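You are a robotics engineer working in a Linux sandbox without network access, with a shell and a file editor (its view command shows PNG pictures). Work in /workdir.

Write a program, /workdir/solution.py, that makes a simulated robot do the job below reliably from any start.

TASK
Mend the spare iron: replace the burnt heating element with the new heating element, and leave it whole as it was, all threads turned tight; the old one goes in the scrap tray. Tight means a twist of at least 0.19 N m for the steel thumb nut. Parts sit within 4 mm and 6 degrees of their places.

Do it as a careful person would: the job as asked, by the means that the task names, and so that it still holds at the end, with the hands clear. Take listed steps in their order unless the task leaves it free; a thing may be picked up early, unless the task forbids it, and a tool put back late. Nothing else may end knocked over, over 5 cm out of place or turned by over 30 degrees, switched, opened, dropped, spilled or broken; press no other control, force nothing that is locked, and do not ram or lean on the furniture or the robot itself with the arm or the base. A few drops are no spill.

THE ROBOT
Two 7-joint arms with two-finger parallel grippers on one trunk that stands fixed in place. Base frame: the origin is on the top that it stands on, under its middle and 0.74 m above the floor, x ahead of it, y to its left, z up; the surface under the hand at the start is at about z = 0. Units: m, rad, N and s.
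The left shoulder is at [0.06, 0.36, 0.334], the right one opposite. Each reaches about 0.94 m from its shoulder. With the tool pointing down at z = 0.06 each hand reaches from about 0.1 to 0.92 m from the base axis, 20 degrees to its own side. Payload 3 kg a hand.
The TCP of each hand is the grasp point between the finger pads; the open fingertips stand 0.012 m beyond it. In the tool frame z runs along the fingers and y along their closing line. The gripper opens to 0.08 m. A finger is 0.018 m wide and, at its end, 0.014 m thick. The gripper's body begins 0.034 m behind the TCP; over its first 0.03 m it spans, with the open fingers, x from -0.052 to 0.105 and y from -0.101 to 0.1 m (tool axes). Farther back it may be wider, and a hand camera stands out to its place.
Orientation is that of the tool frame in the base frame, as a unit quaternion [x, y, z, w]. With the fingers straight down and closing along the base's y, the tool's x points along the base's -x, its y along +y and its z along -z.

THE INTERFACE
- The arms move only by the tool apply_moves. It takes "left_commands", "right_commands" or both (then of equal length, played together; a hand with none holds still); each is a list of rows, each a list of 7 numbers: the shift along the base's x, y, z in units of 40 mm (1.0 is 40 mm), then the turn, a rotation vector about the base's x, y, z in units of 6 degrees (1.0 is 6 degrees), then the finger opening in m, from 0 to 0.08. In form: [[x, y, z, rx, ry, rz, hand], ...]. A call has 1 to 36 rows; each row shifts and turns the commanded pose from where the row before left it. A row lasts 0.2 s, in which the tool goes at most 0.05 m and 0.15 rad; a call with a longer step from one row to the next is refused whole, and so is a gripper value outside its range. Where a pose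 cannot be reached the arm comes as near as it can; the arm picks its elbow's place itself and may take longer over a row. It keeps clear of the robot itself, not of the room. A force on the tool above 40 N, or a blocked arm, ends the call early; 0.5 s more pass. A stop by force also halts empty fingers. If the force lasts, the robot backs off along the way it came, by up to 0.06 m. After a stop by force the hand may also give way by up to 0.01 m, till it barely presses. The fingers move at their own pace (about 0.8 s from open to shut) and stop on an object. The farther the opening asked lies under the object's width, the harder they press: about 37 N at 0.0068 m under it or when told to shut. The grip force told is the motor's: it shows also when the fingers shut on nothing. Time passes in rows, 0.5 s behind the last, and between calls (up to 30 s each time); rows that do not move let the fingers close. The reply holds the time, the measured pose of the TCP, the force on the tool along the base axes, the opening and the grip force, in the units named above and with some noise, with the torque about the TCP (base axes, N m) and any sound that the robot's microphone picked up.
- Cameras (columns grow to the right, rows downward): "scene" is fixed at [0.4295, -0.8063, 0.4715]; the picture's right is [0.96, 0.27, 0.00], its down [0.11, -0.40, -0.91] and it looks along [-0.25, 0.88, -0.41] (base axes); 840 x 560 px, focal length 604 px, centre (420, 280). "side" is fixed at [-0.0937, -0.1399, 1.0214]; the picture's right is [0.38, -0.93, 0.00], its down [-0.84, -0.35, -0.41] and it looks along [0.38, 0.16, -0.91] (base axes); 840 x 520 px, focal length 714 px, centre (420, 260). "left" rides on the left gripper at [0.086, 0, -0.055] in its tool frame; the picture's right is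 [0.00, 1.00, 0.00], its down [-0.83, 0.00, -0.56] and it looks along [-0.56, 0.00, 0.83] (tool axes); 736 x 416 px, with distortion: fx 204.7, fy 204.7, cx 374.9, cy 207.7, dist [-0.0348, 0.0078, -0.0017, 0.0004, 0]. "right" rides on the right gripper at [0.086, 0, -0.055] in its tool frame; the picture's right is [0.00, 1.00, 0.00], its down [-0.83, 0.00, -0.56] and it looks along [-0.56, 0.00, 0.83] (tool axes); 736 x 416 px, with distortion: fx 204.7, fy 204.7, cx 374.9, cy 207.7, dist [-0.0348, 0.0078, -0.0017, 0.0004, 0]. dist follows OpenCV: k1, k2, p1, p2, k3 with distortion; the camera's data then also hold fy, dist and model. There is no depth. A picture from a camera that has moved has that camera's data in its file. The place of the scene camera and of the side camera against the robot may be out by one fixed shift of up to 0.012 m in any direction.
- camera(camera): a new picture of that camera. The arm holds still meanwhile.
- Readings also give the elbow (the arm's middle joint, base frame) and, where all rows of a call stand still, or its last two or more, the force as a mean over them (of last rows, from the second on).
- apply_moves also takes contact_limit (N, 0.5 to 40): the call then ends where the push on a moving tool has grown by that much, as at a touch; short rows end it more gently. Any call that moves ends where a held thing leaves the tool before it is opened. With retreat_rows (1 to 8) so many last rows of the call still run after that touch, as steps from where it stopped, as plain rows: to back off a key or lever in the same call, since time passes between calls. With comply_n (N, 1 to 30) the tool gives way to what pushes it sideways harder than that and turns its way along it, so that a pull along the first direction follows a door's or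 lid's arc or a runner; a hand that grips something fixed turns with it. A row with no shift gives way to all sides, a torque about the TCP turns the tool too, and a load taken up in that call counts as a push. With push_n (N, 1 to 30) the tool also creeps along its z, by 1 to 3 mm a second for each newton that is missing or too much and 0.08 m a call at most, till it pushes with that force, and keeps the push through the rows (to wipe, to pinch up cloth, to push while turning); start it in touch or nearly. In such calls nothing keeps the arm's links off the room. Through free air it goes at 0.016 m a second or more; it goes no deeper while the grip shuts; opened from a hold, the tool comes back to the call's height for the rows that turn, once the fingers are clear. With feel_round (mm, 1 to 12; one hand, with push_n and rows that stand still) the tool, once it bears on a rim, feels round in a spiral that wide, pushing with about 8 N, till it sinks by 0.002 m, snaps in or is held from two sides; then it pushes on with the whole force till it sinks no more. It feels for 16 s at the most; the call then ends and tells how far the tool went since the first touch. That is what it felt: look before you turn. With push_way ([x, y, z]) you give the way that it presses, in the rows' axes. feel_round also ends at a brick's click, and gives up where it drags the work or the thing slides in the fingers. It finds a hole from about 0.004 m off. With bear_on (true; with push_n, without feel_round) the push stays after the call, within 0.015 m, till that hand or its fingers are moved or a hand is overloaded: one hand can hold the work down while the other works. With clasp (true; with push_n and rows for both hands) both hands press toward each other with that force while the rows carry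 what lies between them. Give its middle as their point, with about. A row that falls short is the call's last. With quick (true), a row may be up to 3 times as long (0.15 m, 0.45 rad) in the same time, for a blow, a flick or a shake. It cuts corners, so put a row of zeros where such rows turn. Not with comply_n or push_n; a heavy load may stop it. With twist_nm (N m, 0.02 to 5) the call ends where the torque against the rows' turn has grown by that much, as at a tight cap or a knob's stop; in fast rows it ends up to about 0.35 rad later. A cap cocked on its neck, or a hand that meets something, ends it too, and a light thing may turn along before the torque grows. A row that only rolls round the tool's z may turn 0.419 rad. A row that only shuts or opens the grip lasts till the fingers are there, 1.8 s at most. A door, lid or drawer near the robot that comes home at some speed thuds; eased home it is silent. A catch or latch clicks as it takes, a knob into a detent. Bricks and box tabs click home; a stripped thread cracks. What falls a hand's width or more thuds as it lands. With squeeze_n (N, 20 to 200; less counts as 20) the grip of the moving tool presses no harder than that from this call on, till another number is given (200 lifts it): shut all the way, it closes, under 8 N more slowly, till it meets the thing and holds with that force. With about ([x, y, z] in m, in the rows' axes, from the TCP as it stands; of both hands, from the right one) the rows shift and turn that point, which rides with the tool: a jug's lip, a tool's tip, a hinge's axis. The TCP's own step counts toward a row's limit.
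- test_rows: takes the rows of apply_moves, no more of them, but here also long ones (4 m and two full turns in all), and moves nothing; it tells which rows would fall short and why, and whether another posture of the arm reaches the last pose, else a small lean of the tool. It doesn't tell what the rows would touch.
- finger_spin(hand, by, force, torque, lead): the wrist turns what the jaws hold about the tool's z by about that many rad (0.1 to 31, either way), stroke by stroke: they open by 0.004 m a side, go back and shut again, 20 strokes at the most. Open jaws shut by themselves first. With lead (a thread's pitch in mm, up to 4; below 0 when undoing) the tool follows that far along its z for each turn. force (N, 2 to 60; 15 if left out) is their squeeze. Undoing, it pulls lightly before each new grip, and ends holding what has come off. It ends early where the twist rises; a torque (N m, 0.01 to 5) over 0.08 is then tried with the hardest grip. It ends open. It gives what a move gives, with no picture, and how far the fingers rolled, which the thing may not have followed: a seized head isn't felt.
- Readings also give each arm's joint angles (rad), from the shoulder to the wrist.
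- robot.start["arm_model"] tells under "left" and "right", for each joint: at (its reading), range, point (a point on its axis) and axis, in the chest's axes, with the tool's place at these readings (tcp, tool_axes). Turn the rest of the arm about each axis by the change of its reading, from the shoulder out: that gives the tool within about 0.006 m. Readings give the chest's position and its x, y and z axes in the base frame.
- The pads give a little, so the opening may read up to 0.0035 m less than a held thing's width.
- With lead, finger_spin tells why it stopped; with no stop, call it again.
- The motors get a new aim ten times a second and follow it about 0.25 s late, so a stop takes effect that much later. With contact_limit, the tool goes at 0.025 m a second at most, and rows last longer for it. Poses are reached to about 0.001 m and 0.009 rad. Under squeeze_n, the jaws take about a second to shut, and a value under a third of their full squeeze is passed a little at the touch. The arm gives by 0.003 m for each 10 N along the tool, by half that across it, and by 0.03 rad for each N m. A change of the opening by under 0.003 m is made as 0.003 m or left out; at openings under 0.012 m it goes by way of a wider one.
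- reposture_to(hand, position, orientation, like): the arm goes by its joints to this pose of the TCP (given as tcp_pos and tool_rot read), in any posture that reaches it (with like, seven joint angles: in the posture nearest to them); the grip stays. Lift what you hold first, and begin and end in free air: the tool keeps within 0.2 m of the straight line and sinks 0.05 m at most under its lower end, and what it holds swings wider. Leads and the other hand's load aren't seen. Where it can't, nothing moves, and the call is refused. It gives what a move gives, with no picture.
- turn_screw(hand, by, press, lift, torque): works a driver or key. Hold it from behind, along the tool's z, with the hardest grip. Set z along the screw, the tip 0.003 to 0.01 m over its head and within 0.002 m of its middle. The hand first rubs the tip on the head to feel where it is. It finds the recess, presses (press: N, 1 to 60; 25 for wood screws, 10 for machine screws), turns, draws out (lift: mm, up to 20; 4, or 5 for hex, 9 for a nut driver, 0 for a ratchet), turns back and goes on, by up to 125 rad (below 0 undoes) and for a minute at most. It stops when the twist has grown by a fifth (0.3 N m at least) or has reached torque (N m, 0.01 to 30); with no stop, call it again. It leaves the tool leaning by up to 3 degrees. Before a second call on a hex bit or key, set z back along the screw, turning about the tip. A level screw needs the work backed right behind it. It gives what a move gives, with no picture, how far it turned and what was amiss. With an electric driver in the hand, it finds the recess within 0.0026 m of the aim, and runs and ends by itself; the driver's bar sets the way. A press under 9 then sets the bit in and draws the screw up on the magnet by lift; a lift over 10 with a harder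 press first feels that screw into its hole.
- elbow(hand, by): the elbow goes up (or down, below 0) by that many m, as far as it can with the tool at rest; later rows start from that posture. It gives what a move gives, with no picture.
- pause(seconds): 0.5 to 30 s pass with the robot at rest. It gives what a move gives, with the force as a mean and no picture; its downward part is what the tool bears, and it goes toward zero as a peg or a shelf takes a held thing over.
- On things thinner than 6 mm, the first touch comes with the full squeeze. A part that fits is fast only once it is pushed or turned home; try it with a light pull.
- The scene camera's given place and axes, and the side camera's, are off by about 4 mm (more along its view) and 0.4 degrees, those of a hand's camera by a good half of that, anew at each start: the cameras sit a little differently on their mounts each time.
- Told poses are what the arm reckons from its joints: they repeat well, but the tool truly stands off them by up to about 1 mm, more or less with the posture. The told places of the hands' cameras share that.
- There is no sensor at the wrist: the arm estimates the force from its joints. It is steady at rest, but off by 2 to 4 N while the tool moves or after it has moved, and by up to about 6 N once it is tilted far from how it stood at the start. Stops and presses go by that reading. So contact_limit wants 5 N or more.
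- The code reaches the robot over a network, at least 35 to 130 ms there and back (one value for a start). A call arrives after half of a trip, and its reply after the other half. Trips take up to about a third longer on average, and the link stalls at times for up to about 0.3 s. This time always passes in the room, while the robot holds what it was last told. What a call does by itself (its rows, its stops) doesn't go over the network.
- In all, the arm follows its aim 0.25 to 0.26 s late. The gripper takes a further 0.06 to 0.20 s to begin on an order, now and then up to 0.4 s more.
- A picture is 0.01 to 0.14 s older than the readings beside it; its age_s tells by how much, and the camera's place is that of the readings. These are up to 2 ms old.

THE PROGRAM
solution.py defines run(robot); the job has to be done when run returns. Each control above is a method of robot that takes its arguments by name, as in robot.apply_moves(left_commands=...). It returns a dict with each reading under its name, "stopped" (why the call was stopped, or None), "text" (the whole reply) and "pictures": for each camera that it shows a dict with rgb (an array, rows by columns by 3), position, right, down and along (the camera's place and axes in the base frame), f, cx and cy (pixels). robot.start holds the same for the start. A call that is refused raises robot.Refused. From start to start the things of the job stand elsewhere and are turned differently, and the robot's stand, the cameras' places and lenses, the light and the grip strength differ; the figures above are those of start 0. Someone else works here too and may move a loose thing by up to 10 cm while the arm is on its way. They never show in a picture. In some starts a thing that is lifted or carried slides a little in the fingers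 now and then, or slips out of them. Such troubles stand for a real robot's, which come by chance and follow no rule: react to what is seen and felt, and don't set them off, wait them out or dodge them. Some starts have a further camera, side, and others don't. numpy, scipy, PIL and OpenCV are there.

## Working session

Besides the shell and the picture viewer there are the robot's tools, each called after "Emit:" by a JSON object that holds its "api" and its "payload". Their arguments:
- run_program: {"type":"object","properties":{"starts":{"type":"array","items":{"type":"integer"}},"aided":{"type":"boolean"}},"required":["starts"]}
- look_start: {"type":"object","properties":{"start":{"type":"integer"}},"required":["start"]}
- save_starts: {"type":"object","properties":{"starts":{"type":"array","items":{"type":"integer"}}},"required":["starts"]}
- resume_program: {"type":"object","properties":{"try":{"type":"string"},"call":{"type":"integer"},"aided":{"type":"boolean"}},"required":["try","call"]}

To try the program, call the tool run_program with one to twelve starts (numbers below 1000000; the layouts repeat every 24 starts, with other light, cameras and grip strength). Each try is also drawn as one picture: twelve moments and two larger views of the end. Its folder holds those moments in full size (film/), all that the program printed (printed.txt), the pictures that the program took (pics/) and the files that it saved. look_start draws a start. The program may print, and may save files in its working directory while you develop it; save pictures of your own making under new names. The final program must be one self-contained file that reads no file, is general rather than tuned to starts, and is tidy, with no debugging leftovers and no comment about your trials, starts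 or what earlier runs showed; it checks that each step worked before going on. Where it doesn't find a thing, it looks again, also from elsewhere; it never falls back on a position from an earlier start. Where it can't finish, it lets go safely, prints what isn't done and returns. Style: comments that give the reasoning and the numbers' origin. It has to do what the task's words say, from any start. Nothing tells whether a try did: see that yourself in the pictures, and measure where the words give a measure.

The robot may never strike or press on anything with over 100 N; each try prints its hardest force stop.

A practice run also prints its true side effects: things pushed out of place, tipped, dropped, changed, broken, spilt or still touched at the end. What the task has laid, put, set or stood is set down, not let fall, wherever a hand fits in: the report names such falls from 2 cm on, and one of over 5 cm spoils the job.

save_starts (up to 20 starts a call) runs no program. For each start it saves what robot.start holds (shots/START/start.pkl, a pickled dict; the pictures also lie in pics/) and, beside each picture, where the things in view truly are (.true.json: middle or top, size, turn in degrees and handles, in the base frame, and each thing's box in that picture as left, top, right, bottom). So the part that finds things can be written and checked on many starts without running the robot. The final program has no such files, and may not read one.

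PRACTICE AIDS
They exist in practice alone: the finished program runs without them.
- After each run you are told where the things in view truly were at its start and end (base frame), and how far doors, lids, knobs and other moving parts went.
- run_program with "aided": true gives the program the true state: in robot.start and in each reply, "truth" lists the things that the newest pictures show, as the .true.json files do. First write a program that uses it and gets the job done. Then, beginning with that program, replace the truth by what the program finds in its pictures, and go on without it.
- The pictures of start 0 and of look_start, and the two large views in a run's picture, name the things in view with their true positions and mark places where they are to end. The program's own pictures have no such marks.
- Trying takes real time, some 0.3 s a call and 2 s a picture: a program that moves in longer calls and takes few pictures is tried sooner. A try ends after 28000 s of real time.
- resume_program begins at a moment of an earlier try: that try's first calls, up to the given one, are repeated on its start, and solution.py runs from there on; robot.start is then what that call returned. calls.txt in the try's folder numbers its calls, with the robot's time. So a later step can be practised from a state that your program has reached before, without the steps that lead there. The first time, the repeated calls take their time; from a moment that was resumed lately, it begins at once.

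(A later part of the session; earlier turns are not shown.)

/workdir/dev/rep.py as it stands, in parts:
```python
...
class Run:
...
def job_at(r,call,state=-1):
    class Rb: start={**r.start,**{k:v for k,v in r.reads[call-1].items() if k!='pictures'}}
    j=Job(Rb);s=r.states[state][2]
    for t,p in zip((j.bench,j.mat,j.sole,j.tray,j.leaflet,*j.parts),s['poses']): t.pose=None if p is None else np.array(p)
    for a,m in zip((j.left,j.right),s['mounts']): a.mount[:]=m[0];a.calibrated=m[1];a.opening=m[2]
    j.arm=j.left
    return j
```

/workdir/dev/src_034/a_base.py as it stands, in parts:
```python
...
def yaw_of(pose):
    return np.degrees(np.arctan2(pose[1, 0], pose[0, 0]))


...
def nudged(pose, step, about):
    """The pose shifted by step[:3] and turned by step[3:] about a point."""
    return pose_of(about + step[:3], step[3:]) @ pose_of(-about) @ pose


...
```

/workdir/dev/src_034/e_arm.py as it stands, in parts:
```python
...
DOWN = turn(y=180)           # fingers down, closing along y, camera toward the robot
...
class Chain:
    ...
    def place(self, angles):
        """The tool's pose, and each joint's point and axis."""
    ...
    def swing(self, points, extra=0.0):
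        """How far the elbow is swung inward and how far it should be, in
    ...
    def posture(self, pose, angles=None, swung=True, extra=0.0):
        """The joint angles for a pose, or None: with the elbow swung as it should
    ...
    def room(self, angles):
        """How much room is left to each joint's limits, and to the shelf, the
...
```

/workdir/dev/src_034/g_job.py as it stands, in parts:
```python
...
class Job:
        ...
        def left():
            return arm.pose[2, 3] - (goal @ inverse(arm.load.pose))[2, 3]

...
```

Emit:
{"api": "run_program", "payload": {"starts": [113,119,127,128,129,130,131,132,133,134,135,139], "aided": true}}

```text
start 113: the program ran to its end; ended at 2217 s after 701 calls; force stops 0; side effects: none; picture: runs/034_start113/film.png
truly, at the start (base frame, m): heating element middle [0.337, -0.26, 0.019], turned -164.0 degrees; iron cover middle [0.285, -0.047, 0.044], turned -90.0 degrees; iron handle middle [0.285, -0.041, 0.089], turned -90.0 degrees; steel thumb nut middle [0.285, 0.008, 0.134], turned -90.0 degrees; steel thumb nut middle [0.285, -0.09, 0.134], turned -90.0 degrees; scrap top [0.355, 0.269, 0.004], turned -88.0 degrees; spare iron leaflet middle [0.562, -0.026, 0.133], turned -92.0 degrees; scrap tray middle [0.355, 0.269, 0.015], turned -88.0 degrees; spare iron sole middle [0.285, -0.05, 0.074], turned -90.0 degrees; spare part board middle [0.362, -0.309, 0.004], turned -86.0 degrees; repair mat middle [0.285, -0.05, 0.008], turned -90.0 degrees; olive t-shirt middle [0.422, -0.546, 0.049], its own corners (two of the hem, then the upper outer ends) [[0.44, -0.625, 0.006], [0.411, -0.53, 0.005], [0.531, -0.617, 0.017], [0.366, -0.61, 0.005]], the middle of its top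 edge [0.46, -0.463, 0.011], 11% lying open
truly, at the end (base frame, m): heating element middle [0.285, -0.035, 0.029], turned -90.0 degrees; iron cover middle [0.284, -0.045, 0.044], turned -90.0 degrees; iron handle middle [0.284, -0.038, 0.089], turned -90.0 degrees; steel thumb nut middle [0.284, 0.01, 0.134], turned 52.0 degrees; steel thumb nut middle [0.284, -0.088, 0.134], turned 23.0 degrees; burnt heating element middle [0.355, 0.255, 0.015], turned -88.0 degrees; scrap top [0.355, 0.269, 0.004], turned -88.0 degrees; olive t-shirt middle [0.422, -0.546, 0.049], its own corners (two of the hem, then the upper outer ends) [[0.44, -0.625, 0.006], [0.411, -0.53, 0.005], [0.531, -0.617, 0.017], [0.366, -0.61, 0.005]], the middle of its top edge [0.46, -0.463, 0.011], 11% lying open; tee tub middle [0.44, -0.545, 0.04], turned -90.0 degrees; pressing cloth middle [0.217, -0.563, 0.023], its own corners [[0.17, -0.641, 0.026], [0.27, -0.636, 0.01], [0.263, -0.489, 0.03], [0.129, -0.504, 0.029]], 31% lying open; cloth dish middle [0.22, -0.57, 0.013], turned -90.0 degrees; spare part board middle [0.362, -0.309, 0.004], turned -86.0 degrees; scrap tray middle [0.355, 0.269, 0.015], turned -88.0 degrees
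truly, parts that move: door lever turns from 0 (shut) to 40 (open) degrees: -0 at the start, -0 to -0 on the way, -0 at the end
[701 p159 2217s] END cpu 179 real 4192

start 119: the program ran to its end; ended at 2120 s after 665 calls; force stops 0; side effects: none; picture: runs/034_start119/film.png
truly, at the start (base frame, m): heating element middle [0.272, -0.323, 0.019], turned -165.0 degrees; iron cover middle [0.285, -0.097, 0.044], turned -90.0 degrees; iron handle middle [0.285, -0.091, 0.089], turned -90.0 degrees; steel thumb nut middle [0.285, -0.042, 0.134], turned -90.0 degrees; steel thumb nut middle [0.285, -0.14, 0.134], turned -90.0 degrees; scrap top [0.342, 0.197, 0.004], turned -101.0 degrees; spare part board middle [0.326, -0.367, 0.004], turned -97.0 degrees; spare iron leaflet middle [0.558, -0.096, 0.133], turned -93.0 degrees; olive t-shirt middle [0.422, -0.596, 0.049], its own corners (two of the hem, then the upper outer ends) [[0.44, -0.675, 0.006], [0.411, -0.58, 0.005], [0.531, -0.667, 0.017], [0.366, -0.66, 0.005]], the middle of its top edge [0.46, -0.513, 0.011], 11% lying open; scrap tray middle [0.342, 0.197, 0.015], turned -101.0 degrees; tee tub middle [0.44, -0.595, 0.04], turned -90.0 degrees
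truly, at the end (base frame, m): heating element middle [0.284, -0.089, 0.029], turned -91.0 degrees; iron cover middle [0.284, -0.098, 0.044], turned -91.0 degrees; iron handle middle [0.284, -0.092, 0.089], turned -91.0 degrees; steel thumb nut middle [0.285, -0.043, 0.134], turned -82.0 degrees; steel thumb nut middle [0.283, -0.141, 0.134], turned 34.0 degrees; burnt heating element middle [0.339, 0.183, 0.015], turned -102.0 degrees; scrap top [0.342, 0.197, 0.004], turned -101.0 degrees; olive t-shirt middle [0.422, -0.596, 0.049], its own corners (two of the hem, then the upper outer ends) [[0.44, -0.675, 0.006], [0.411, -0.58, 0.005], [0.531, -0.667, 0.017], [0.366, -0.66, 0.005]], the middle of its top edge [0.46, -0.513, 0.011], 11% lying open; tee tub middle [0.44, -0.595, 0.04], turned -90.0 degrees; pressing cloth middle [0.217, -0.613, 0.023], its own corners [[0.17, -0.691, 0.026], [0.27, -0.686, 0.01], [0.263, -0.539, 0.03], [0.129, -0.554, 0.029]], 31% lying open; cloth dish middle [0.22, -0.62, 0.013], turned -90.0 degrees; spare part board middle [0.326, -0.367, 0.004], turned -97.0 degrees
[665 p162 2120s] END cpu 211 real 3966

start 127: the program ran to its end; ended at 2589 s after 773 calls; force stops 0; side effects: none; picture: runs/034_start127/film.png
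truly, at the start (base frame, m): heating element middle [0.226, -0.447, 0.019], turned -175.0 degrees; iron cover middle [0.235, -0.147, 0.044], turned -90.0 degrees; iron handle middle [0.235, -0.141, 0.089], turned -90.0 degrees; steel thumb nut middle [0.235, -0.092, 0.134], turned -90.0 degrees; steel thumb nut middle [0.235, -0.19, 0.134], turned -90.0 degrees; scrap top [0.347, 0.156, 0.004], turned -91.0 degrees; spare iron leaflet middle [0.505, -0.214, 0.133], turned -87.0 degrees; olive t-shirt middle [0.373, -0.646, 0.049], its own corners (two of the hem, then the upper outer ends) [[0.39, -0.725, 0.006], [0.361, -0.63, 0.005], [0.481, -0.717, 0.017], [0.317, -0.71, 0.005]], the middle of its top edge [0.41, -0.563, 0.011], 11% lying open; spare part board middle [0.253, -0.412, 0.004], turned -83.0 degrees; tee tub middle [0.39, -0.645, 0.04], turned -90.0 degrees; scrap tray middle [0.347, 0.156, 0.015], turned -91.0 degrees
truly, at the end (base frame, m): heating element middle [0.235, -0.136, 0.029], turned -90.0 degrees; iron cover middle [0.235, -0.146, 0.044], turned -91.0 degrees; iron handle middle [0.236, -0.139, 0.089], turned -91.0 degrees; steel thumb nut middle [0.235, -0.091, 0.134], turned 16.0 degrees; steel thumb nut middle [0.234, -0.189, 0.134], turned 130.0 degrees; burnt heating element middle [0.348, 0.143, 0.015], turned -91.0 degrees; scrap top [0.347, 0.156, 0.004], turned -91.0 degrees; olive t-shirt middle [0.373, -0.646, 0.049], its own corners (two of the hem, then the upper outer ends) [[0.39, -0.725, 0.006], [0.361, -0.63, 0.005], [0.481, -0.717, 0.017], [0.317, -0.71, 0.005]], the middle of its top edge [0.41, -0.563, 0.011], 11% lying open; tee tub middle [0.39, -0.645, 0.04], turned -90.0 degrees; pressing cloth middle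 [0.168, -0.663, 0.023], its own corners [[0.121, -0.741, 0.026], [0.22, -0.736, 0.01], [0.213, -0.589, 0.03], [0.079, -0.604, 0.029]], 31% lying open; cloth dish middle [0.17, -0.67, 0.013], turned -90.0 degrees; spare part board middle [0.253, -0.412, 0.004], turned -83.0 degrees; door lever middle [0.672, 0.662, 0.281], turned to -0.0 degrees (shut 0.0, open 40.0)
truly, parts that move: door lever turns from 0 (shut) to 40 (open) degrees: -0 at the start, -0 to -0 on the way, -0 at the end
[773 p170 2589s] END cpu 146 real 4991

start 128: the program ran to its end; ended at 2678 s after 844 calls; force stops 1, the hardest at 61 N; side effects: si scrap was pushed out of place; picture: runs/034_start128/film.png
truly, at the start (base frame, m): heating element middle [0.234, -0.344, 0.019], turned -151.0 degrees; iron cover middle [0.235, -0.097, 0.044], turned -90.0 degrees; iron handle middle [0.235, -0.091, 0.089], turned -90.0 degrees; steel thumb nut middle [0.235, -0.042, 0.134], turned -90.0 degrees; steel thumb nut middle [0.235, -0.14, 0.134], turned -90.0 degrees; scrap top [0.268, 0.196, 0.004], turned -79.0 degrees; spare iron leaflet middle [0.5, -0.114, 0.133], turned -90.0 degrees; spare iron sole middle [0.235, -0.1, 0.074], turned -90.0 degrees; spare part board middle [0.297, -0.358, 0.004], turned -79.0 degrees; scrap tray middle [0.268, 0.196, 0.015], turned -79.0 degrees; repair mat middle [0.235, -0.1, 0.008], turned -90.0 degrees; olive t-shirt middle [0.373, -0.596, 0.049], its own corners (two of the hem, then the upper outer ends) [[0.39, -0.675, 0.006], [0.361, -0.58, 0.005], [0.481, -0.667, 0.017], [0.317, -0.66, 0.005]], the middle of its top edge [0.41, -0.513, 0.011], 11% lying open; tee tub middle [0.39, -0.595, 0.04], turned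 -90.0 degrees
truly, at the end (base frame, m): heating element middle [0.234, -0.344, 0.019], turned -151.0 degrees; iron cover middle [0.431, 0.23, 0.041], turned -103.0 degrees; iron handle middle [0.397, 0.396, 0.04], turned 2.0 degrees; steel thumb nut middle [0.443, 0.355, 0.013], turned 123.0 degrees; steel thumb nut middle [0.502, 0.368, 0.013], turned 99.0 degrees; burnt heating element middle [0.234, -0.088, 0.029], turned -90.0 degrees; scrap top [0.536, 0.387, 0.004], turned -179.0 degrees; olive t-shirt middle [0.373, -0.596, 0.049], its own corners (two of the hem, then the upper outer ends) [[0.39, -0.675, 0.006], [0.361, -0.58, 0.005], [0.481, -0.667, 0.017], [0.317, -0.66, 0.005]], the middle of its top edge [0.41, -0.513, 0.011], 11% lying open; tee tub middle [0.39, -0.595, 0.04], turned -90.0 degrees; scrap tray middle [0.536, 0.387, 0.015], turned -179.0 degrees; pressing cloth middle [0.168, -0.613, 0.023], its own corners [[0.121, -0.691, 0.026], [0.22, -0.686, 0.01], [0.213, -0.539, 0.03], [0.079, -0.554, 0.029]], 31% lying open; cloth dish middle [0.17, -0.62, 0.013], turned -90.0 degrees; spare part board middle [0.297, -0.358, 0.004], turned -79.0 degrees; spare iron leaflet middle [0.5, -0.114, 0.133], turned -90.0 degrees; spare iron sole middle [0.234, -0.1, 0.075], turned -90.0 degrees; repair mat middle [0.235, -0.1, 0.008], turned -90.0 degrees
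truly, parts that move: door lever turns from 0 (shut) to 40 (open) degrees: -0 at the start, -0 to -0 on the way, -0 at the end
Stopped because the cover does not go where it belongs. Not done: .
[844 p221 2678s] END cpu 753 real 5190

start 129: the program ran to its end; ended at 2227 s after 684 calls; force stops 1, the hardest at 72 N; side effects: si burnt was dropped, not set down; picture: runs/034_start129/film.png
truly, at the start (base frame, m): heating element middle [0.309, -0.298, 0.019], turned -176.0 degrees; iron cover middle [0.235, -0.097, 0.044], turned -90.0 degrees; iron handle middle [0.235, -0.091, 0.089], turned -90.0 degrees; steel thumb nut middle [0.235, -0.042, 0.134], turned -90.0 degrees; steel thumb nut middle [0.235, -0.14, 0.134], turned -90.0 degrees; scrap top [0.279, 0.185, 0.004], turned -89.0 degrees; spare iron leaflet middle [0.512, -0.187, 0.133], turned -91.0 degrees; spare part board middle [0.315, -0.36, 0.004], turned -90.0 degrees; scrap tray middle [0.279, 0.185, 0.015], turned -89.0 degrees; olive t-shirt middle [0.373, -0.596, 0.049], its own corners (two of the hem, then the upper outer ends) [[0.39, -0.675, 0.006], [0.361, -0.58, 0.005], [0.481, -0.667, 0.017], [0.317, -0.66, 0.005]], the middle of its top edge [0.41, -0.513, 0.011], 11% lying open; spare iron sole middle [0.235, -0.1, 0.074], turned -90.0 degrees; tee tub middle [0.39, -0.595, 0.04], turned -90.0 degrees; repair mat middle [0.235, -0.1, 0.008], turned -90.0 degrees
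truly, at the end (base frame, m): 
truly, parts that move: door lever turns from 0 (shut) to 40 (open) degrees: -0 at the start, -0 to -0 on the way, -0 at the end
[684 p168 2226s] END cpu 571 real 4136

start 130: the program ran to its end; ended at 2233 s after 679 calls; force stops 0; side effects: si burnt was dropped, not set down; picture: runs/034_start130/film.png
truly, at the start (base frame, m): heating element middle [0.378, -0.287, 0.016], turned -86.0 degrees; iron cover middle [0.235, -0.097, 0.044], turned -90.0 degrees; iron handle middle [0.235, -0.091, 0.089], turned -90.0 degrees; steel thumb nut middle [0.235, -0.042, 0.134], turned -90.0 degrees; steel thumb nut middle [0.235, -0.14, 0.134], turned -90.0 degrees; scrap top [0.316, 0.186, 0.004], turned -105.0 degrees; spare part board middle [0.315, -0.36, 0.004], turned -90.0 degrees; spare iron leaflet middle [0.535, -0.1, 0.133], turned -90.0 degrees; scrap tray middle [0.316, 0.186, 0.015], turned -105.0 degrees; olive t-shirt middle [0.373, -0.596, 0.049], its own corners (two of the hem, then the upper outer ends) [[0.39, -0.675, 0.006], [0.361, -0.58, 0.005], [0.481, -0.667, 0.017], [0.317, -0.66, 0.005]], the middle of its top edge [0.41, -0.513, 0.011], 11% lying open; tee tub middle [0.39, -0.595, 0.04], turned -90.0 degrees; spare iron sole middle [0.235, -0.1, 0.074], turned -90.0 degrees; repair mat middle [0.235, -0.1, 0.008], turned -90.0 degrees
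truly, at the end (base frame, m): heating element middle [0.378, -0.287, 0.016], turned -86.0 degrees; iron cover middle [0.494, 0.244, 0.026], turned -105.0 degrees; iron handle middle [0.39, 0.41, 0.037], turned 0.0 degrees; steel thumb nut middle [0.389, 0.05, 0.009], turned -144.0 degrees; steel thumb nut middle [0.419, 0.335, 0.009], turned -134.0 degrees; burnt heating element middle [0.312, 0.23, 0.023], turned 91.0 degrees; scrap top [0.315, 0.186, 0.004], turned -105.0 degrees; olive t-shirt middle [0.373, -0.596, 0.049], its own corners (two of the hem, then the upper outer ends) [[0.39, -0.675, 0.006], [0.361, -0.58, 0.005], [0.481, -0.667, 0.017], [0.317, -0.66, 0.005]], the middle of its top edge [0.41, -0.513, 0.011], 11% lying open; scrap tray middle [0.315, 0.186, 0.015], turned -105.0 degrees; tee tub middle [0.39, -0.595, 0.04], turned -90.0 degrees; pressing cloth middle [0.168, -0.613, 0.023], its own corners [[0.121, -0.691, 0.026], [0.22, -0.686, 0.01], [0.213, -0.539, 0.03], [0.079, -0.554, 0.029]], 31% lying open; cloth dish middle [0.17, -0.62, 0.013], turned -90.0 degrees; spare iron sole middle [0.234, -0.1, 0.075], turned -89.0 degrees; repair mat middle [0.235, -0.1, 0.008], turned -90.0 degrees; spare iron leaflet middle [0.535, -0.1, 0.133], turned -90.0 degrees; spare part board middle [0.315, -0.36, 0.004], turned -90.0 degrees
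Stopped because the burnt element is not in the fingers, after too many mishaps. Not done: .
[679 p173 2233s] END cpu 509 real 4170

start 131: the program ran to its end; ended at 94 s after 37 calls; force stops 0; side effects: none; picture: runs/034_start131/film.png
truly, at the start (base frame, m): heating element middle [0.281, -0.391, 0.019], turned -164.0 degrees; iron cover middle [0.235, -0.097, 0.044], turned -90.0 degrees; iron handle middle [0.235, -0.091, 0.089], turned -90.0 degrees; steel thumb nut middle [0.235, -0.042, 0.134], turned -90.0 degrees; steel thumb nut middle [0.235, -0.14, 0.134], turned -90.0 degrees; scrap top [0.304, 0.215, 0.004], turned -89.0 degrees; spare iron leaflet middle [0.505, -0.101, 0.133], turned -91.0 degrees; olive t-shirt middle [0.373, -0.596, 0.049], its own corners (two of the hem, then the upper outer ends) [[0.39, -0.675, 0.006], [0.361, -0.58, 0.005], [0.481, -0.667, 0.017], [0.317, -0.66, 0.005]], the middle of its top edge [0.41, -0.513, 0.011], 11% lying open; spare part board middle [0.286, -0.354, 0.004], turned -88.0 degrees; tee tub middle [0.39, -0.595, 0.04], turned -90.0 degrees; scrap tray middle [0.304, 0.215, 0.015], turned -89.0 degrees; spare iron sole middle [0.235, -0.1, 0.074], turned -90.0 degrees; repair mat middle [0.235, -0.1, 0.008], turned -90.0 degrees
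truly, at the end (base frame, m): heating element middle [0.281, -0.391, 0.019], turned -164.0 degrees; iron cover middle [0.235, -0.097, 0.044], turned -90.0 degrees; iron handle middle [0.235, -0.091, 0.089], turned -90.0 degrees; steel thumb nut middle [0.235, -0.042, 0.134], turned -90.0 degrees; steel thumb nut middle [0.235, -0.14, 0.134], turned -90.0 degrees; scrap top [0.304, 0.215, 0.004], turned -89.0 degrees; olive t-shirt middle [0.373, -0.596, 0.049], its own corners (two of the hem, then the upper outer ends) [[0.39, -0.675, 0.006], [0.361, -0.58, 0.005], [0.481, -0.667, 0.017], [0.317, -0.66, 0.005]], the middle of its top edge [0.41, -0.513, 0.011], 11% lying open; tee tub middle [0.39, -0.595, 0.04], turned -90.0 degrees; spare iron sole middle [0.235, -0.1, 0.074], turned -90.0 degrees; repair mat middle [0.235, -0.1, 0.008], turned -90.0 degrees; pressing cloth middle [0.168, -0.613, 0.023], its own corners [[0.121, -0.691, 0.026], [0.22, -0.686, 0.01], [0.213, -0.539, 0.03], [0.079, -0.554, 0.029]], 31% lying open; cloth dish middle [0.17, -0.62, 0.013], turned -90.0 degrees; spare iron leaflet middle [0.505, -0.101, 0.133], turned -91.0 degrees; spare part board middle [0.286, -0.354, 0.004], turned -88.0 degrees; scrap tray middle [0.304, 0.215, 0.015], turned -89.0 degrees
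Stopped because the left hand did not get to [ 0.247 -0.088  0.277] stopped in row 12 (left hand): the arm was blocked (forearm on something outside); the commanded pose is now the measured one. Not done: .
[37 p9 94s] END cpu 37 real 260

start 132: the program ran to its end; ended at 2684 s after 871 calls; force stops 0; side effects: si burnt was dropped, not set down; picture: runs/034_start132/film.png
truly, at the start (base frame, m): heating element middle [0.278, -0.325, 0.019], turned -56.0 degrees; iron cover middle [0.235, -0.047, 0.044], turned -90.0 degrees; iron handle middle [0.235, -0.041, 0.089], turned -90.0 degrees; steel thumb nut middle [0.235, 0.008, 0.134], turned -90.0 degrees; steel thumb nut middle [0.235, -0.09, 0.134], turned -90.0 degrees; scrap top [0.325, 0.269, 0.004], turned -101.0 degrees; spare iron leaflet middle [0.502, -0.138, 0.133], turned -87.0 degrees; scrap tray middle [0.325, 0.269, 0.015], turned -101.0 degrees; spare part board middle [0.303, -0.308, 0.004], turned -97.0 degrees; spare iron sole middle [0.235, -0.05, 0.074], turned -90.0 degrees; repair mat middle [0.235, -0.05, 0.008], turned -90.0 degrees
truly, at the end (base frame, m): heating element middle [0.278, -0.325, 0.019], turned -56.0 degrees; iron cover middle [0.467, 0.174, 0.026], turned -135.0 degrees; iron handle middle [0.485, 0.385, 0.037], turned -90.0 degrees; steel thumb nut middle [0.319, 0.116, 0.009], turned 114.0 degrees; steel thumb nut middle [0.359, 0.181, 0.013], turned 150.0 degrees; burnt heating element middle [0.334, 0.248, 0.015], turned -103.0 degrees; scrap top [0.335, 0.263, 0.004], turned -103.0 degrees; scrap tray middle [0.335, 0.263, 0.015], turned -103.0 degrees; olive t-shirt middle [0.373, -0.546, 0.049], its own corners (two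 of the hem, then the upper outer ends) [[0.39, -0.625, 0.006], [0.361, -0.53, 0.005], [0.481, -0.617, 0.017], [0.317, -0.61, 0.005]], the middle of its top edge [0.41, -0.463, 0.011], 11% lying open; tee tub middle [0.39, -0.545, 0.04], turned -90.0 degrees; pressing cloth middle [0.168, -0.563, 0.023], its own corners [[0.121, -0.641, 0.026], [0.22, -0.636, 0.01], [0.213, -0.489, 0.03], [0.079, -0.504, 0.029]], 31% lying open; cloth dish middle [0.17, -0.57, 0.013], turned -90.0 degrees; spare iron sole middle [0.235, -0.05, 0.075], turned -90.0 degrees; spare iron leaflet middle [0.511, -0.143, 0.133], turned -89.0 degrees; repair mat middle [0.235, -0.05, 0.008], turned -90.0 degrees; spare part board middle [0.303, -0.308, 0.004], turned -97.0 degrees
truly, parts that move: door lever turns from 0 (shut) to 40 (open) degrees: -0 at the start, -0 to -0 on the way, -0 at the end
[871 p217 2684s] END cpu 832 real 4935

start 133: the program ran to its end; ended at 3851 s after 1180 calls; force stops 0; side effects: none; picture: runs/034_start133/film.png
truly, at the start (base frame, m): heating element middle [0.246, -0.296, 0.019], turned -99.0 degrees; iron cover middle [0.235, -0.047, 0.044], turned -90.0 degrees; iron handle middle [0.235, -0.041, 0.089], turned -90.0 degrees; steel thumb nut middle [0.235, 0.008, 0.134], turned -90.0 degrees; steel thumb nut middle [0.235, -0.09, 0.134], turned -90.0 degrees; scrap top [0.267, 0.233, 0.004], turned -105.0 degrees; spare iron leaflet middle [0.515, -0.05, 0.133], turned -94.0 degrees; spare part board middle [0.296, -0.311, 0.004], turned -94.0 degrees; spare iron sole middle [0.235, -0.05, 0.074], turned -90.0 degrees; repair mat middle [0.235, -0.05, 0.008], turned -90.0 degrees; scrap tray middle [0.267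, 0.233, 0.015], turned -105.0 degrees; olive t-shirt middle [0.373, -0.546, 0.049], its own corners (two of the hem, then the upper outer ends) [[0.39, -0.625, 0.006], [0.361, -0.53, 0.005], [0.481, -0.617, 0.017], [0.317, -0.61, 0.005]], the middle of its top edge [0.41, -0.463, 0.011], 11% lying open; tee tub middle [0.39, -0.545, 0.04], turned -90.0 degrees
truly, at the end (base frame, m): heating element middle [0.246, -0.296, 0.019], turned -99.0 degrees; iron cover middle [0.236, -0.041, 0.044], turned -88.0 degrees; iron handle middle [0.415, 0.415, 0.037], turned -60.0 degrees; steel thumb nut middle [0.264, 0.118, 0.009], turned 88.0 degrees; steel thumb nut middle [0.372, 0.101, 0.009], turned -148.0 degrees; scrap top [0.269, 0.245, 0.004], turned -103.0 degrees; olive t-shirt middle [0.373, -0.546, 0.049], its own corners (two of the hem, then the upper outer ends) [[0.39, -0.625, 0.006], [0.361, -0.53, 0.005], [0.481, -0.617, 0.017], [0.317, -0.61, 0.005]], the middle of its top edge [0.41, -0.463, 0.011], 11% lying open; tee tub middle [0.39, -0.545, 0.04], turned -90.0 degrees; scrap tray middle [0.269, 0.245, 0.015], turned -103.0 degrees; pressing cloth middle [0.168, -0.563, 0.023], its own corners [[0.121, -0.641, 0.026], [0.22, -0.636, 0.01], [0.213, -0.489, 0.03], [0.079, -0.504, 0.029]], 31% lying open; cloth dish middle [0.17, -0.57, 0.013], turned -90.0 degrees; spare part board middle [0.296, -0.311, 0.004], turned -94.0 degrees
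[1180 p325 3851s] END cpu 1448 real 6418

start 134: the program ran to its end; ended at 3070 s after 1056 calls; force stops 0; side effects: none; picture: runs/034_start134/film.png
truly, at the start (base frame, m): heating element middle [0.348, -0.326, 0.023], turned -26.0 degrees; iron cover middle [0.285, -0.097, 0.044], turned -90.0 degrees; iron handle middle [0.285, -0.091, 0.089], turned -90.0 degrees; steel thumb nut middle [0.285, -0.042, 0.134], turned -90.0 degrees; steel thumb nut middle [0.285, -0.14, 0.134], turned -90.0 degrees; scrap top [0.332, 0.21, 0.004], turned -80.0 degrees; spare part board middle [0.376, -0.365, 0.004], turned -91.0 degrees; olive t-shirt middle [0.423, -0.596, 0.049], its own corners (two of the hem, then the upper outer ends) [[0.44, -0.675, 0.006], [0.411, -0.58, 0.005], [0.531, -0.667, 0.017], [0.367, -0.66, 0.005]], the middle of its top edge [0.46, -0.513, 0.011], 11% lying open; spare iron leaflet middle [0.562, -0.114, 0.133], turned -89.0 degrees; tee tub middle [0.44, -0.595, 0.04], turned -90.0 degrees; scrap tray middle [0.332, 0.21, 0.015], turned -80.0 degrees; spare iron sole middle [0.285, -0.1, 0.074], turned -90.0 degrees; repair mat middle [0.285, -0.1, 0.008], turned -90.0 degrees; pressing cloth middle [0.218, -0.613, 0.023], its own corners [[0.171, -0.691, 0.026], [0.27, -0.686, 0.01], [0.263, -0.538, 0.03], [0.129, -0.554, 0.029]], 31% lying open
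truly, at the end (base frame, m): heating element middle [0.348, -0.326, 0.023], turned -26.0 degrees; iron cover middle [0.522, 0.197, 0.026], turned -135.0 degrees; iron handle middle [0.448, 0.348, 0.037], turned -60.0 degrees; steel thumb nut middle [0.413, 0.055, 0.009], turned -89.0 degrees; steel thumb nut middle [0.536, 0.334, 0.009], turned 26.0 degrees; burnt heating element middle [0.335, 0.196, 0.015], turned -80.0 degrees; scrap top [0.332, 0.21, 0.004], turned -80.0 degrees; scrap tray middle [0.332, 0.21, 0.015], turned -80.0 degrees; olive t-shirt middle [0.423, -0.596, 0.049], its own corners (two of the hem, then the upper outer ends) [[0.44, -0.675, 0.006], [0.411, -0.58, 0.005], [0.531, -0.667, 0.017], [0.367, -0.66, 0.005]], the middle of its top edge [0.46, -0.513, 0.011], 11% lying open; tee tub middle [0.44, -0.595, 0.04], turned -90.0 degrees; pressing cloth middle [0.218, -0.613, 0.023], its own corners [[0.171, -0.691, 0.026], [0.27, -0.686, 0.01], [0.263, -0.538, 0.03], [0.129, -0.554, 0.029]], 31% lying open; cloth dish middle [0.22, -0.62, 0.013], turned -90.0 degrees; spare part board middle [0.376, -0.365, 0.004], turned -91.0 degrees; spare iron sole middle [0.284, -0.1, 0.075], turned -90.0 degrees; repair mat middle [0.285, -0.1, 0.008], turned -90.0 degrees; spare iron leaflet middle [0.568, -0.115, 0.133], turned -90.0 degrees
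truly, parts that move: door lever turns from 0 (shut) to 40 (open) degrees: -0 at the start, -0 to -0 on the way, -0 at the end
[1056 p285 3070s] END cpu 1069 real 5360

start 135: the program ran to its end; ended at 2268 s after 666 calls; force stops 0; side effects: none; picture: runs/034_start135/film.png
truly, at the start (base frame, m): heating element middle [0.27, -0.302, 0.019], turned 165.0 degrees; iron cover middle [0.285, -0.047, 0.044], turned -90.0 degrees; iron handle middle [0.285, -0.041, 0.089], turned -90.0 degrees; steel thumb nut middle [0.285, 0.008, 0.134], turned -90.0 degrees; steel thumb nut middle [0.285, -0.09, 0.134], turned -90.0 degrees; scrap top [0.328, 0.27, 0.004], turned -92.0 degrees; spare iron leaflet middle [0.563, -0.096, 0.133], turned -91.0 degrees; spare part board middle [0.302, -0.312, 0.004], turned -108.0 degrees; olive t-shirt middle [0.422, -0.546, 0.049], its own corners (two of the hem, then the upper outer ends) [[0.44, -0.625, 0.006], [0.411, -0.53, 0.005], [0.531, -0.617, 0.017], [0.366, -0.61, 0.005]], the middle of its top edge [0.46, -0.463, 0.011], 11% lying open; tee tub middle [0.44, -0.545, 0.04], turned -90.0 degrees; scrap tray middle [0.328, 0.27, 0.015], turned -92.0 degrees; spare iron sole middle [0.285, -0.05, 0.074], turned -90.0 degrees; repair mat middle [0.285, -0.05, 0.008], turned -90.0 degrees
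truly, at the end (base frame, m): heating element middle [0.27, -0.302, 0.019], turned 165.0 degrees; iron cover middle [0.479, 0.245, 0.035], turned -106.0 degrees; iron handle middle [0.509, 0.414, 0.037], turned -30.0 degrees; steel thumb nut middle [0.374, 0.113, 0.009], turned -162.0 degrees; steel thumb nut middle [0.456, 0.164, 0.009], turned 80.0 degrees; burnt heating element middle [0.283, -0.035, 0.029], turned -89.0 degrees; scrap top [0.328, 0.27, 0.004], turned -92.0 degrees; spare iron sole middle [0.284, -0.047, 0.075], turned -89.0 degrees; repair mat middle [0.285, -0.05, 0.008], turned -90.0 degrees; olive t-shirt middle [0.422, -0.546, 0.049], its own corners (two of the hem, then the upper outer ends) [[0.44, -0.625, 0.006], [0.411, -0.53, 0.005], [0.531, -0.617, 0.017], [0.366, -0.61, 0.005]], the middle of its top edge [0.46, -0.463, 0.011], 11% lying open; tee tub middle [0.44, -0.545, 0.04], turned -90.0 degrees; spare iron leaflet middle [0.563, -0.096, 0.133], turned -91.0 degrees; pressing cloth middle [0.217, -0.563, 0.023], its own corners [[0.17, -0.641, 0.026], [0.27, -0.636, 0.01], [0.263, -0.489, 0.03], [0.129, -0.504, 0.029]], 31% lying open; spare part board middle [0.302, -0.312, 0.004], turned -108.0 degrees; cloth dish middle [0.22, -0.57, 0.013], turned -90.0 degrees; scrap tray middle [0.328, 0.27, 0.015], turned -92.0 degrees
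truly, parts that move: door lever turns from 0 (shut) to 40 (open) degrees: -0 at the start, -0 to -0 on the way, -0 at the end
Stopped because the burnt element can be taken by neither hand as it seems to lie, after too many mishaps. Not done: .
[666 p182 2268s] END cpu 646 real 4325

start 139: the program ran to its end; ended at 3443 s after 1085 calls; force stops 0; side effects: none; picture: runs/034_start139/film.png
truly, at the start (base frame, m): heating element middle [0.335, -0.264, 0.019], turned 172.0 degrees; iron cover middle [0.235, -0.047, 0.044], turned -90.0 degrees; iron handle middle [0.235, -0.041, 0.089], turned -90.0 degrees; steel thumb nut middle [0.235, 0.008, 0.134], turned -90.0 degrees; steel thumb nut middle [0.235, -0.09, 0.134], turned -90.0 degrees; scrap top [0.274, 0.255, 0.004], turned -88.0 degrees; spare iron leaflet middle [0.535, -0.05, 0.133], turned -90.0 degrees; spare part board middle [0.317, -0.312, 0.004], turned -87.0 degrees; spare iron sole middle [0.235, -0.05, 0.074], turned -90.0 degrees; scrap tray middle [0.274, 0.255, 0.015], turned -88.0 degrees; repair mat middle [0.235, -0.05, 0.008], turned -90.0 degrees; olive t-shirt middle [0.372, -0.546, 0.049], its own corners (two of the hem, then the upper outer ends) [[0.39, -0.625, 0.006], [0.361, -0.53, 0.005], [0.481, -0.617, 0.017], [0.316, -0.61, 0.005]], the middle of its top edge [0.41, -0.463, 0.011], 11% lying open
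truly, at the end (base frame, m): heating element middle [0.344, -0.269, 0.023], turned 172.0 degrees; iron cover middle [0.471, 0.252, 0.026], turned -149.0 degrees; iron handle middle [0.443, 0.417, 0.022], turned -180.0 degrees; steel thumb nut middle [0.296, 0.364, 0.016], turned 163.0 degrees; steel thumb nut middle [0.393, 0.314, 0.009], turned -144.0 degrees; burnt heating element middle [0.265, 0.242, 0.015], turned -89.0 degrees; scrap top [0.277, 0.268, 0.004], turned -88.0 degrees; olive t-shirt middle [0.372, -0.546, 0.049], its own corners (two of the hem, then the upper outer ends) [[0.39, -0.625, 0.006], [0.361, -0.53, 0.005], [0.481, -0.617, 0.017], [0.316, -0.61, 0.005]], the middle of its top edge [0.41, -0.463, 0.011], 11% lying open; tee tub middle [0.39, -0.545, 0.04], turned -90.0 degrees; scrap tray middle [0.277, 0.268, 0.015], turned -88.0 degrees; pressing cloth middle [0.167, -0.563, 0.023], its own corners [[0.12, -0.641, 0.026], [0.22, -0.636, 0.01], [0.213, -0.489, 0.03], [0.079, -0.504, 0.029]], 31% lying open; cloth dish middle [0.17, -0.57, 0.013], turned -90.0 degrees; spare part board middle [0.317, -0.312, 0.004], turned -87.0 degrees; door lever middle [0.672, 0.761, 0.281], turned to -0.0 degrees (shut 0.0, open 40.0)
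truly, parts that move: door lever turns from 0 (shut) to 40 (open) degrees: -0 at the start, -0 to -0 on the way, -0 at the end
Stopped because the handle does not go where it belongs. Not done: .
[1085 p289 3442s] END cpu 1352 real 6011
```

```bash
cd /workdir
for s in 128 129 130 131 132 133 134 135 139; do mkdir -p dev/data/034_$s; cp -r runs/034_start$s/pics dev/data/034_$s/; done; cut -c1-230 runs/034_start131/say.txt | tail -22; cat dev/rep.py
```

```text
[3 p0 6s]    reposture_to {'hand': 'right', 'position': [0.38, -0.63, 0.239]} p=[0.3798, -0.6302, 0.2383] F=[-0.2, 1.0, 1.5] w=0.0799 STOP= 
[5 p0 10s]    reposture_to {'hand': 'left', 'position': [0.3, -0.0, 0.22]} p=[0.3, -0.0002, 0.2197] F=[2.1, -0.2, 1.7] w=0.0799 STOP= 
[7 p1 12s]    search span 0.18 n 53 cpu 2.8 match 0.91 seen 659 at [235.0, -100.0, 4.0] yaw 0 tilt 0
[7 p1 12s] found mat at [235.3, -100.4, 4.3] yaw 0.1 tilt 0.0 ERR [0.3, -0.4, -3.7] 0.1
[11 p2 22s]    elbow {'hand': 'left', 'by': -0.023} p=[0.235, -0.1005, 0.1906] F=[1.1, 0.5, 0.5] w=0.0799 STOP= 
[15 p3 27s]    elbow {'hand': 'left', 'by': -0.023} p=[0.2349, -0.1003, 0.19] F=[1.2, 0.2, 0.0] w=0.0799 STOP= 
[17 p4 29s] calibrated left [-1.9 -1.4 -0.8] [-0.36  0.21  0.25] mat 0.97 sole 0.86 rear nut 0.78 front nut 0.79 handle 0.69 cover 0.82 burnt element 0.00 new element 0.00 mat at [235.0, -100.1, 4.2] yaw 0.1 tilt 0.0 ERR [0.0, -0.
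[18 p4 31s]    elbow {'hand': 'left', 'by': -0.008} p=[0.2349, -0.0999, 0.1901] F=[-0.4, 0.0, 0.0] w=0.0799 STOP= 
[21 p4 37s]    elbow {'hand': 'left', 'by': 0.053} p=[0.2359, -0.1004, 0.26] F=[0.4, -0.2, 0.4] w=0.0799 STOP= 
[23 p5 40s]    search span 0.18 n 15 cpu 1.8 match 0.76 seen 758 at [506.0, -100.0, 131.0] yaw -1 tilt 0
[23 p5 40s] found leaflet at [506.0, -100.1, 131.0] yaw -1.4 tilt 0.0 ERR [1.0, 0.9, -2.0] -0.4
[24 p6 40s]    search span 0.15 n 45 cpu 1.6 match 0.77 seen 439 at [304.0, 216.0, 14.0] yaw 1 tilt 0
[24 p6 40s] found scrap tray at [304.1, 215.5, 14.5] yaw 0.9 tilt 0.0 ERR [0.1, 0.5, -0.5] -0.1
[26 p6 47s]    elbow {'hand': 'left', 'by': 0.034} p=[0.3405, -0.2695, 0.2397] F=[0.7, -1.4, 0.8] w=0.0799 STOP= 
[28 p7 49s]    search span 0.15 n 190 cpu 5.5 match 0.67 seen 764 at [279.0, -385.0, 27.0] yaw -72 tilt 5
[33 p9 61s] found part new element 0:0.69 52:0.00 90:0.00 180:0.00 at [281.4, -387.8, 20.0] yaw -74.4 tilt 0.0 ERR [0.4, 3.2, 1.0] -0.4
[33 p9 61s] == unscrew rear nut cpu 37
[33 p9 61s] plan rear nut cpu 0.1 left grip [0]
[35 p9 91s]    apply_moves {} p=[0.2392, -0.0953, 0.2723] F=[0.8, -1.5, 0.2] w=0.042 STOP=stopped in row 12 (left hand): the arm was blocked (forearm on somethi the left forearm leant on something, up to 71 N
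[35 p9 91s] !! unscrew: Trouble the left hand did not get to [ 0.247 -0.088  0.277] stopped in row 12 (left hand): the arm was blocked (forearm on something outside); the commanded pose is now the measured one
[35 p9 91s] == let_go  cpu 37
[37 p9 94s] END cpu 37 real 260
import sys,glob,pickle
sys.path.insert(0,'/workdir/dev')
from lib import *
from PIL import Image
class Run:
    def __init__(s,name):
        s.d=sorted(glob.glob(f'/workdir/runs/{name}*'))[0] if 'start' not in name else f'/workdir/runs/{name}'
        s.start,s.log,s.states=pickle.load(open(s.d+'/log.pkl','rb'))
        files=[f for f in sorted(glob.glob(s.d+'/pics/*.png'),key=lambda f:int(f.split('/')[-1].split('_')[0])) if not f.split('/')[-1].startswith('000')]
        s.pics=[None];st=dict(s.start);s.reads=[]
        for n,(name,k,r) in enumerate(s.log):
            st={**st,**r};s.reads.append(st)
            if r.get('pictures'): s.pics.append((n+1,k['camera'],st))
        s.files=[None]+files[len(files)-(len(s.pics)-1):] if len(files)>=len(s.pics)-1 else None
    def mount(s,h='left'): return np.array(s.states[-1][2]['mounts'][h=='right'][0]) if s.states else np.zeros(6)
    def view(s,p):
        n,h,st=s.pics[p];c=dict(st['pictures'][h]);c['rgb']=np.array(Image.open(s.files[p]).convert('RGB'))
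        tool=pose_of(st[h+'_tcp_pos'],Rotation.from_quat(st[h+'_tool_rot']).as_rotvec())
        v=View(c,s.mount(h),Thing(hand_shape(round(1000*st[h+'_gripper_width']),True),tool));v.rgb=c['rgb'];v.tool=tool;v.truth=st.get('truth',[]);v.st=st;return v
def full(v,ths=(),tag='',sc=1): 
    if ths: return draw(v,ths,sc=sc,crop=(0,0,736,416),tag=tag)
    im=v.rgb[:,:,::-1].copy();cv2.putText(im,str(tag),(3,14),0,.5,(0,255,255));return im
exec(open('/workdir/src/g_job.py').read(),globals())
def job_at(r,call,state=-1):
    class Rb: start={**r.start,**{k:v for k,v in r.reads[call-1].items() if k!='pictures'}}
    j=Job(Rb);s=r.states[state][2]
    for t,p in zip((j.bench,j.mat,j.sole,j.tray,j.leaflet,*j.parts),s['poses']): t.pose=None if p is None else np.array(p)
    for a,m in zip((j.left,j.right),s['mounts']): a.mount[:]=m[0];a.calibrated=m[1];a.opening=m[2]
    j.arm=j.left
    return j
```

```bash
cd /workdir/dev; cat > t74.py <<'E'
from rep import *
np.set_printoptions(precision=2,suppress=True,linewidth=200)
def trace(name,a,b,rows=()):
    r=Run(name);j=job_at(r,a);c=j.left.chain
    def line(q):
        P,p,ax=c.place(q);s=c.swing(p);rm=c.room(q)
        return f"{(P[:3,3]*1000).round().astype(int)} yaw {yaw_of(P@DOWN):.0f} q {np.array(q)} swing {s[0]:.0f}/{s[1]:.0f} shelf,mast,sh,tall {(rm[7:]*1000).round().astype(int)}"
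    for n in range(a,b+1):
        nm,k,rp=r.log[n-1]
        if n in rows:
            q=np.array(r.reads[n-2]['left_joint angles']);P=c.place(q)[0]
            for row in k['left_commands']:
                row=np.array(row);P=nudged(P,np.r_[row[:3]*.04,np.radians(row[3:6]*6)],P[:3,3]);q=c.posture(P,q,swung=False);print('      ',line(q))
        if nm!='camera':print(n,nm[:5],len(k.get('left_commands',())),'t',r.reads[n-1]['t'],line(np.array(r.reads[n-1]['left_joint angles'])))
    return r,j
if __name__=='__main__':
    r,j=trace('034_start131',25,37,(35,));print(r.log[34][2]['text'][:600]);print(r.reads[34]['right_joint angles'],r.reads[34]['right_elbow'],r.reads[34]['left_elbow'])
E
python3 t74.py
```

```text
25 apply 10 t 46.1 [ 341 -269  239] yaw -30 q [-1.19 -0.85  2.05  1.53  0.78  1.25  0.21] swing 43/25 shelf,mast,sh,tall [126   1  33 235]
26 elbow 0 t 47.4 [ 341 -270  240] yaw -30 q [-1.38 -0.67  2.36  1.56  0.5   1.13  0.35] swing 26/25 shelf,mast,sh,tall [ 89  45  41 235]
27 apply 3 t 48.6 [ 340 -271  220] yaw -30 q [-1.38 -0.69  2.37  1.57  0.53  1.1   0.34] swing 27/25 shelf,mast,sh,tall [ 94  39  30 215]
29 apply 8 t 56.4 [ 349 -345  228] yaw -60 q [-1.57 -0.92  2.47  1.1   0.54  1.29 -0.09] swing 30/25 shelf,mast,sh,tall [120  46  19 223]
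31 apply 12 t 59.7 [ 328 -356  277] yaw 8 q [-1.49 -0.96  2.29  0.99  0.66  1.44  1.1 ] swing 39/25 shelf,mast,sh,tall [112  37  20 271]
32 apply 5 t 61.3 [ 323 -360  276] yaw 30 q [-1.48 -0.99  2.24  0.95  0.72  1.47  1.49] swing 42/25 shelf,mast,sh,tall [116  35  15 272]
34 apply 4 t 86.4 [ 323 -360  276] yaw 30 q [-1.48 -0.99  2.24  0.95  0.72  1.47  1.49] swing 42/25 shelf,mast,sh,tall [116  35  15 272]
       [ 317 -337  276] yaw 28 q [-1.37 -0.9   2.21  1.16  0.7   1.39  1.4 ] swing 40/25 shelf,mast,sh,tall [110  19  17 272]
       [ 311 -315  276] yaw 25 q [-1.29 -0.83  2.18  1.33  0.67  1.33  1.33] swing 38/25 shelf,mast,sh,tall [106  13  19 272]
       [ 304 -292  276] yaw 23 q [-1.21 -0.76  2.14  1.47  0.65  1.28  1.28] swing 36/25 shelf,mast,sh,tall [103  15  23 272]
       [ 298 -269  276] yaw 21 q [-1.13 -0.69  2.11  1.59  0.62  1.22  1.23] swing 34/25 shelf,mast,sh,tall [100  22  30 272]
       [ 292 -247  276] yaw 19 q [-1.06 -0.62  2.07  1.7   0.59  1.18  1.19] swing 32/25 shelf,mast,sh,tall [ 98  33  39 272]
       [ 286 -224  276] yaw 17 q [-0.98 -0.55  2.03  1.81  0.55  1.13  1.15] swing 29/25 shelf,mast,sh,tall [ 95  49  51 272]
       [ 279 -201  276] yaw 15 q [-0.9  -0.48  1.97  1.91  0.5   1.08  1.13] swing 26/25 shelf,mast,sh,tall [ 91  68  64 272]
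       [ 273 -179  276] yaw 13 q [-0.81 -0.4   1.9   2.01  0.45  1.04  1.11] swing 23/25 shelf,mast,sh,tall [ 86  90  79 283]
       [ 267 -156  276] yaw 11 q [-0.68 -0.32  1.81  2.1   0.37  0.99  1.12] swing 18/25 shelf,mast,sh,tall [ 77 117  97 310]
       [ 261 -133  276] yaw 9 q [-0.49 -0.21  1.64  2.19  0.26  0.95  1.14] swing 13/25 shelf,mast,sh,tall [ 62 143 117 331]
       [ 254 -110  277] yaw 6 q [-0.15 -0.19  1.31  2.28  0.24  0.93  1.12] swing 11/25 shelf,mast,sh,tall [ 62 151 134 350]
       [248 -88 276] yaw 4 q [-0.03 -0.3   1.17  2.35  0.35  0.94  0.99] swing 17/25 shelf,mast,sh,tall [ 86 133 145 362]
35 apply 12 t 90.9 [240 -96 273] yaw 4 q [-0.81  0.23  2.03  2.34 -0.27  0.92  1.47] swing -13/25 shelf,mast,sh,tall [-21 202 161 342]
36 apply 4 t 92.5 [240 -96 273] yaw 4 q [-0.81  0.23  2.03  2.34 -0.27  0.92  1.47] swing -13/25 shelf,mast,sh,tall [-21 202 161 342]
37 apply 3 t 93.6 [240 -96 273] yaw 4 q [-0.81  0.23  2.03  2.34 -0.27  0.92  1.47] swing -13/25 shelf,mast,sh,tall [-21 202 161 342]
t: 90.9
left_tcp_pos: [0.2392, -0.0953, 0.2723]
left_tool_rot: [-0.033, 0.999, 0.0, 0.005]
left_contact_force: [0.8, -1.5, 0.2]
left_moment: [0.25, 0.12, 0.03]
left_gripper_width: 0.042
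left_finger_force: 0.1
left_joint angles: [-0.805, 0.229, 2.026, 2.344, -0.274, 0.915, 1.466]
left_elbow: [0.138, 0.3351, 0.6499]
right_tcp_pos: [0.3794, -0.6303, 0.2383]
right_tool_rot: [0.301, 0.953, 0.004, 0.0]
right_contact_force: [1.0, 0.6, 2.0]
right_moment: [-0.06, 0.23, 0.11]
right_gripper_width: 0.0799
right_finger_force: 0.0
right_joint angles: [0.569, -0.766, -1.251, 2.546, -0.836, 1.073, 0.529]
righ
[0.569, -0.766, -1.251, 2.546, -0.836, 1.073, 0.529] [-0.067, -0.5339, 0.5799] [0.138, 0.3351, 0.6499]
```

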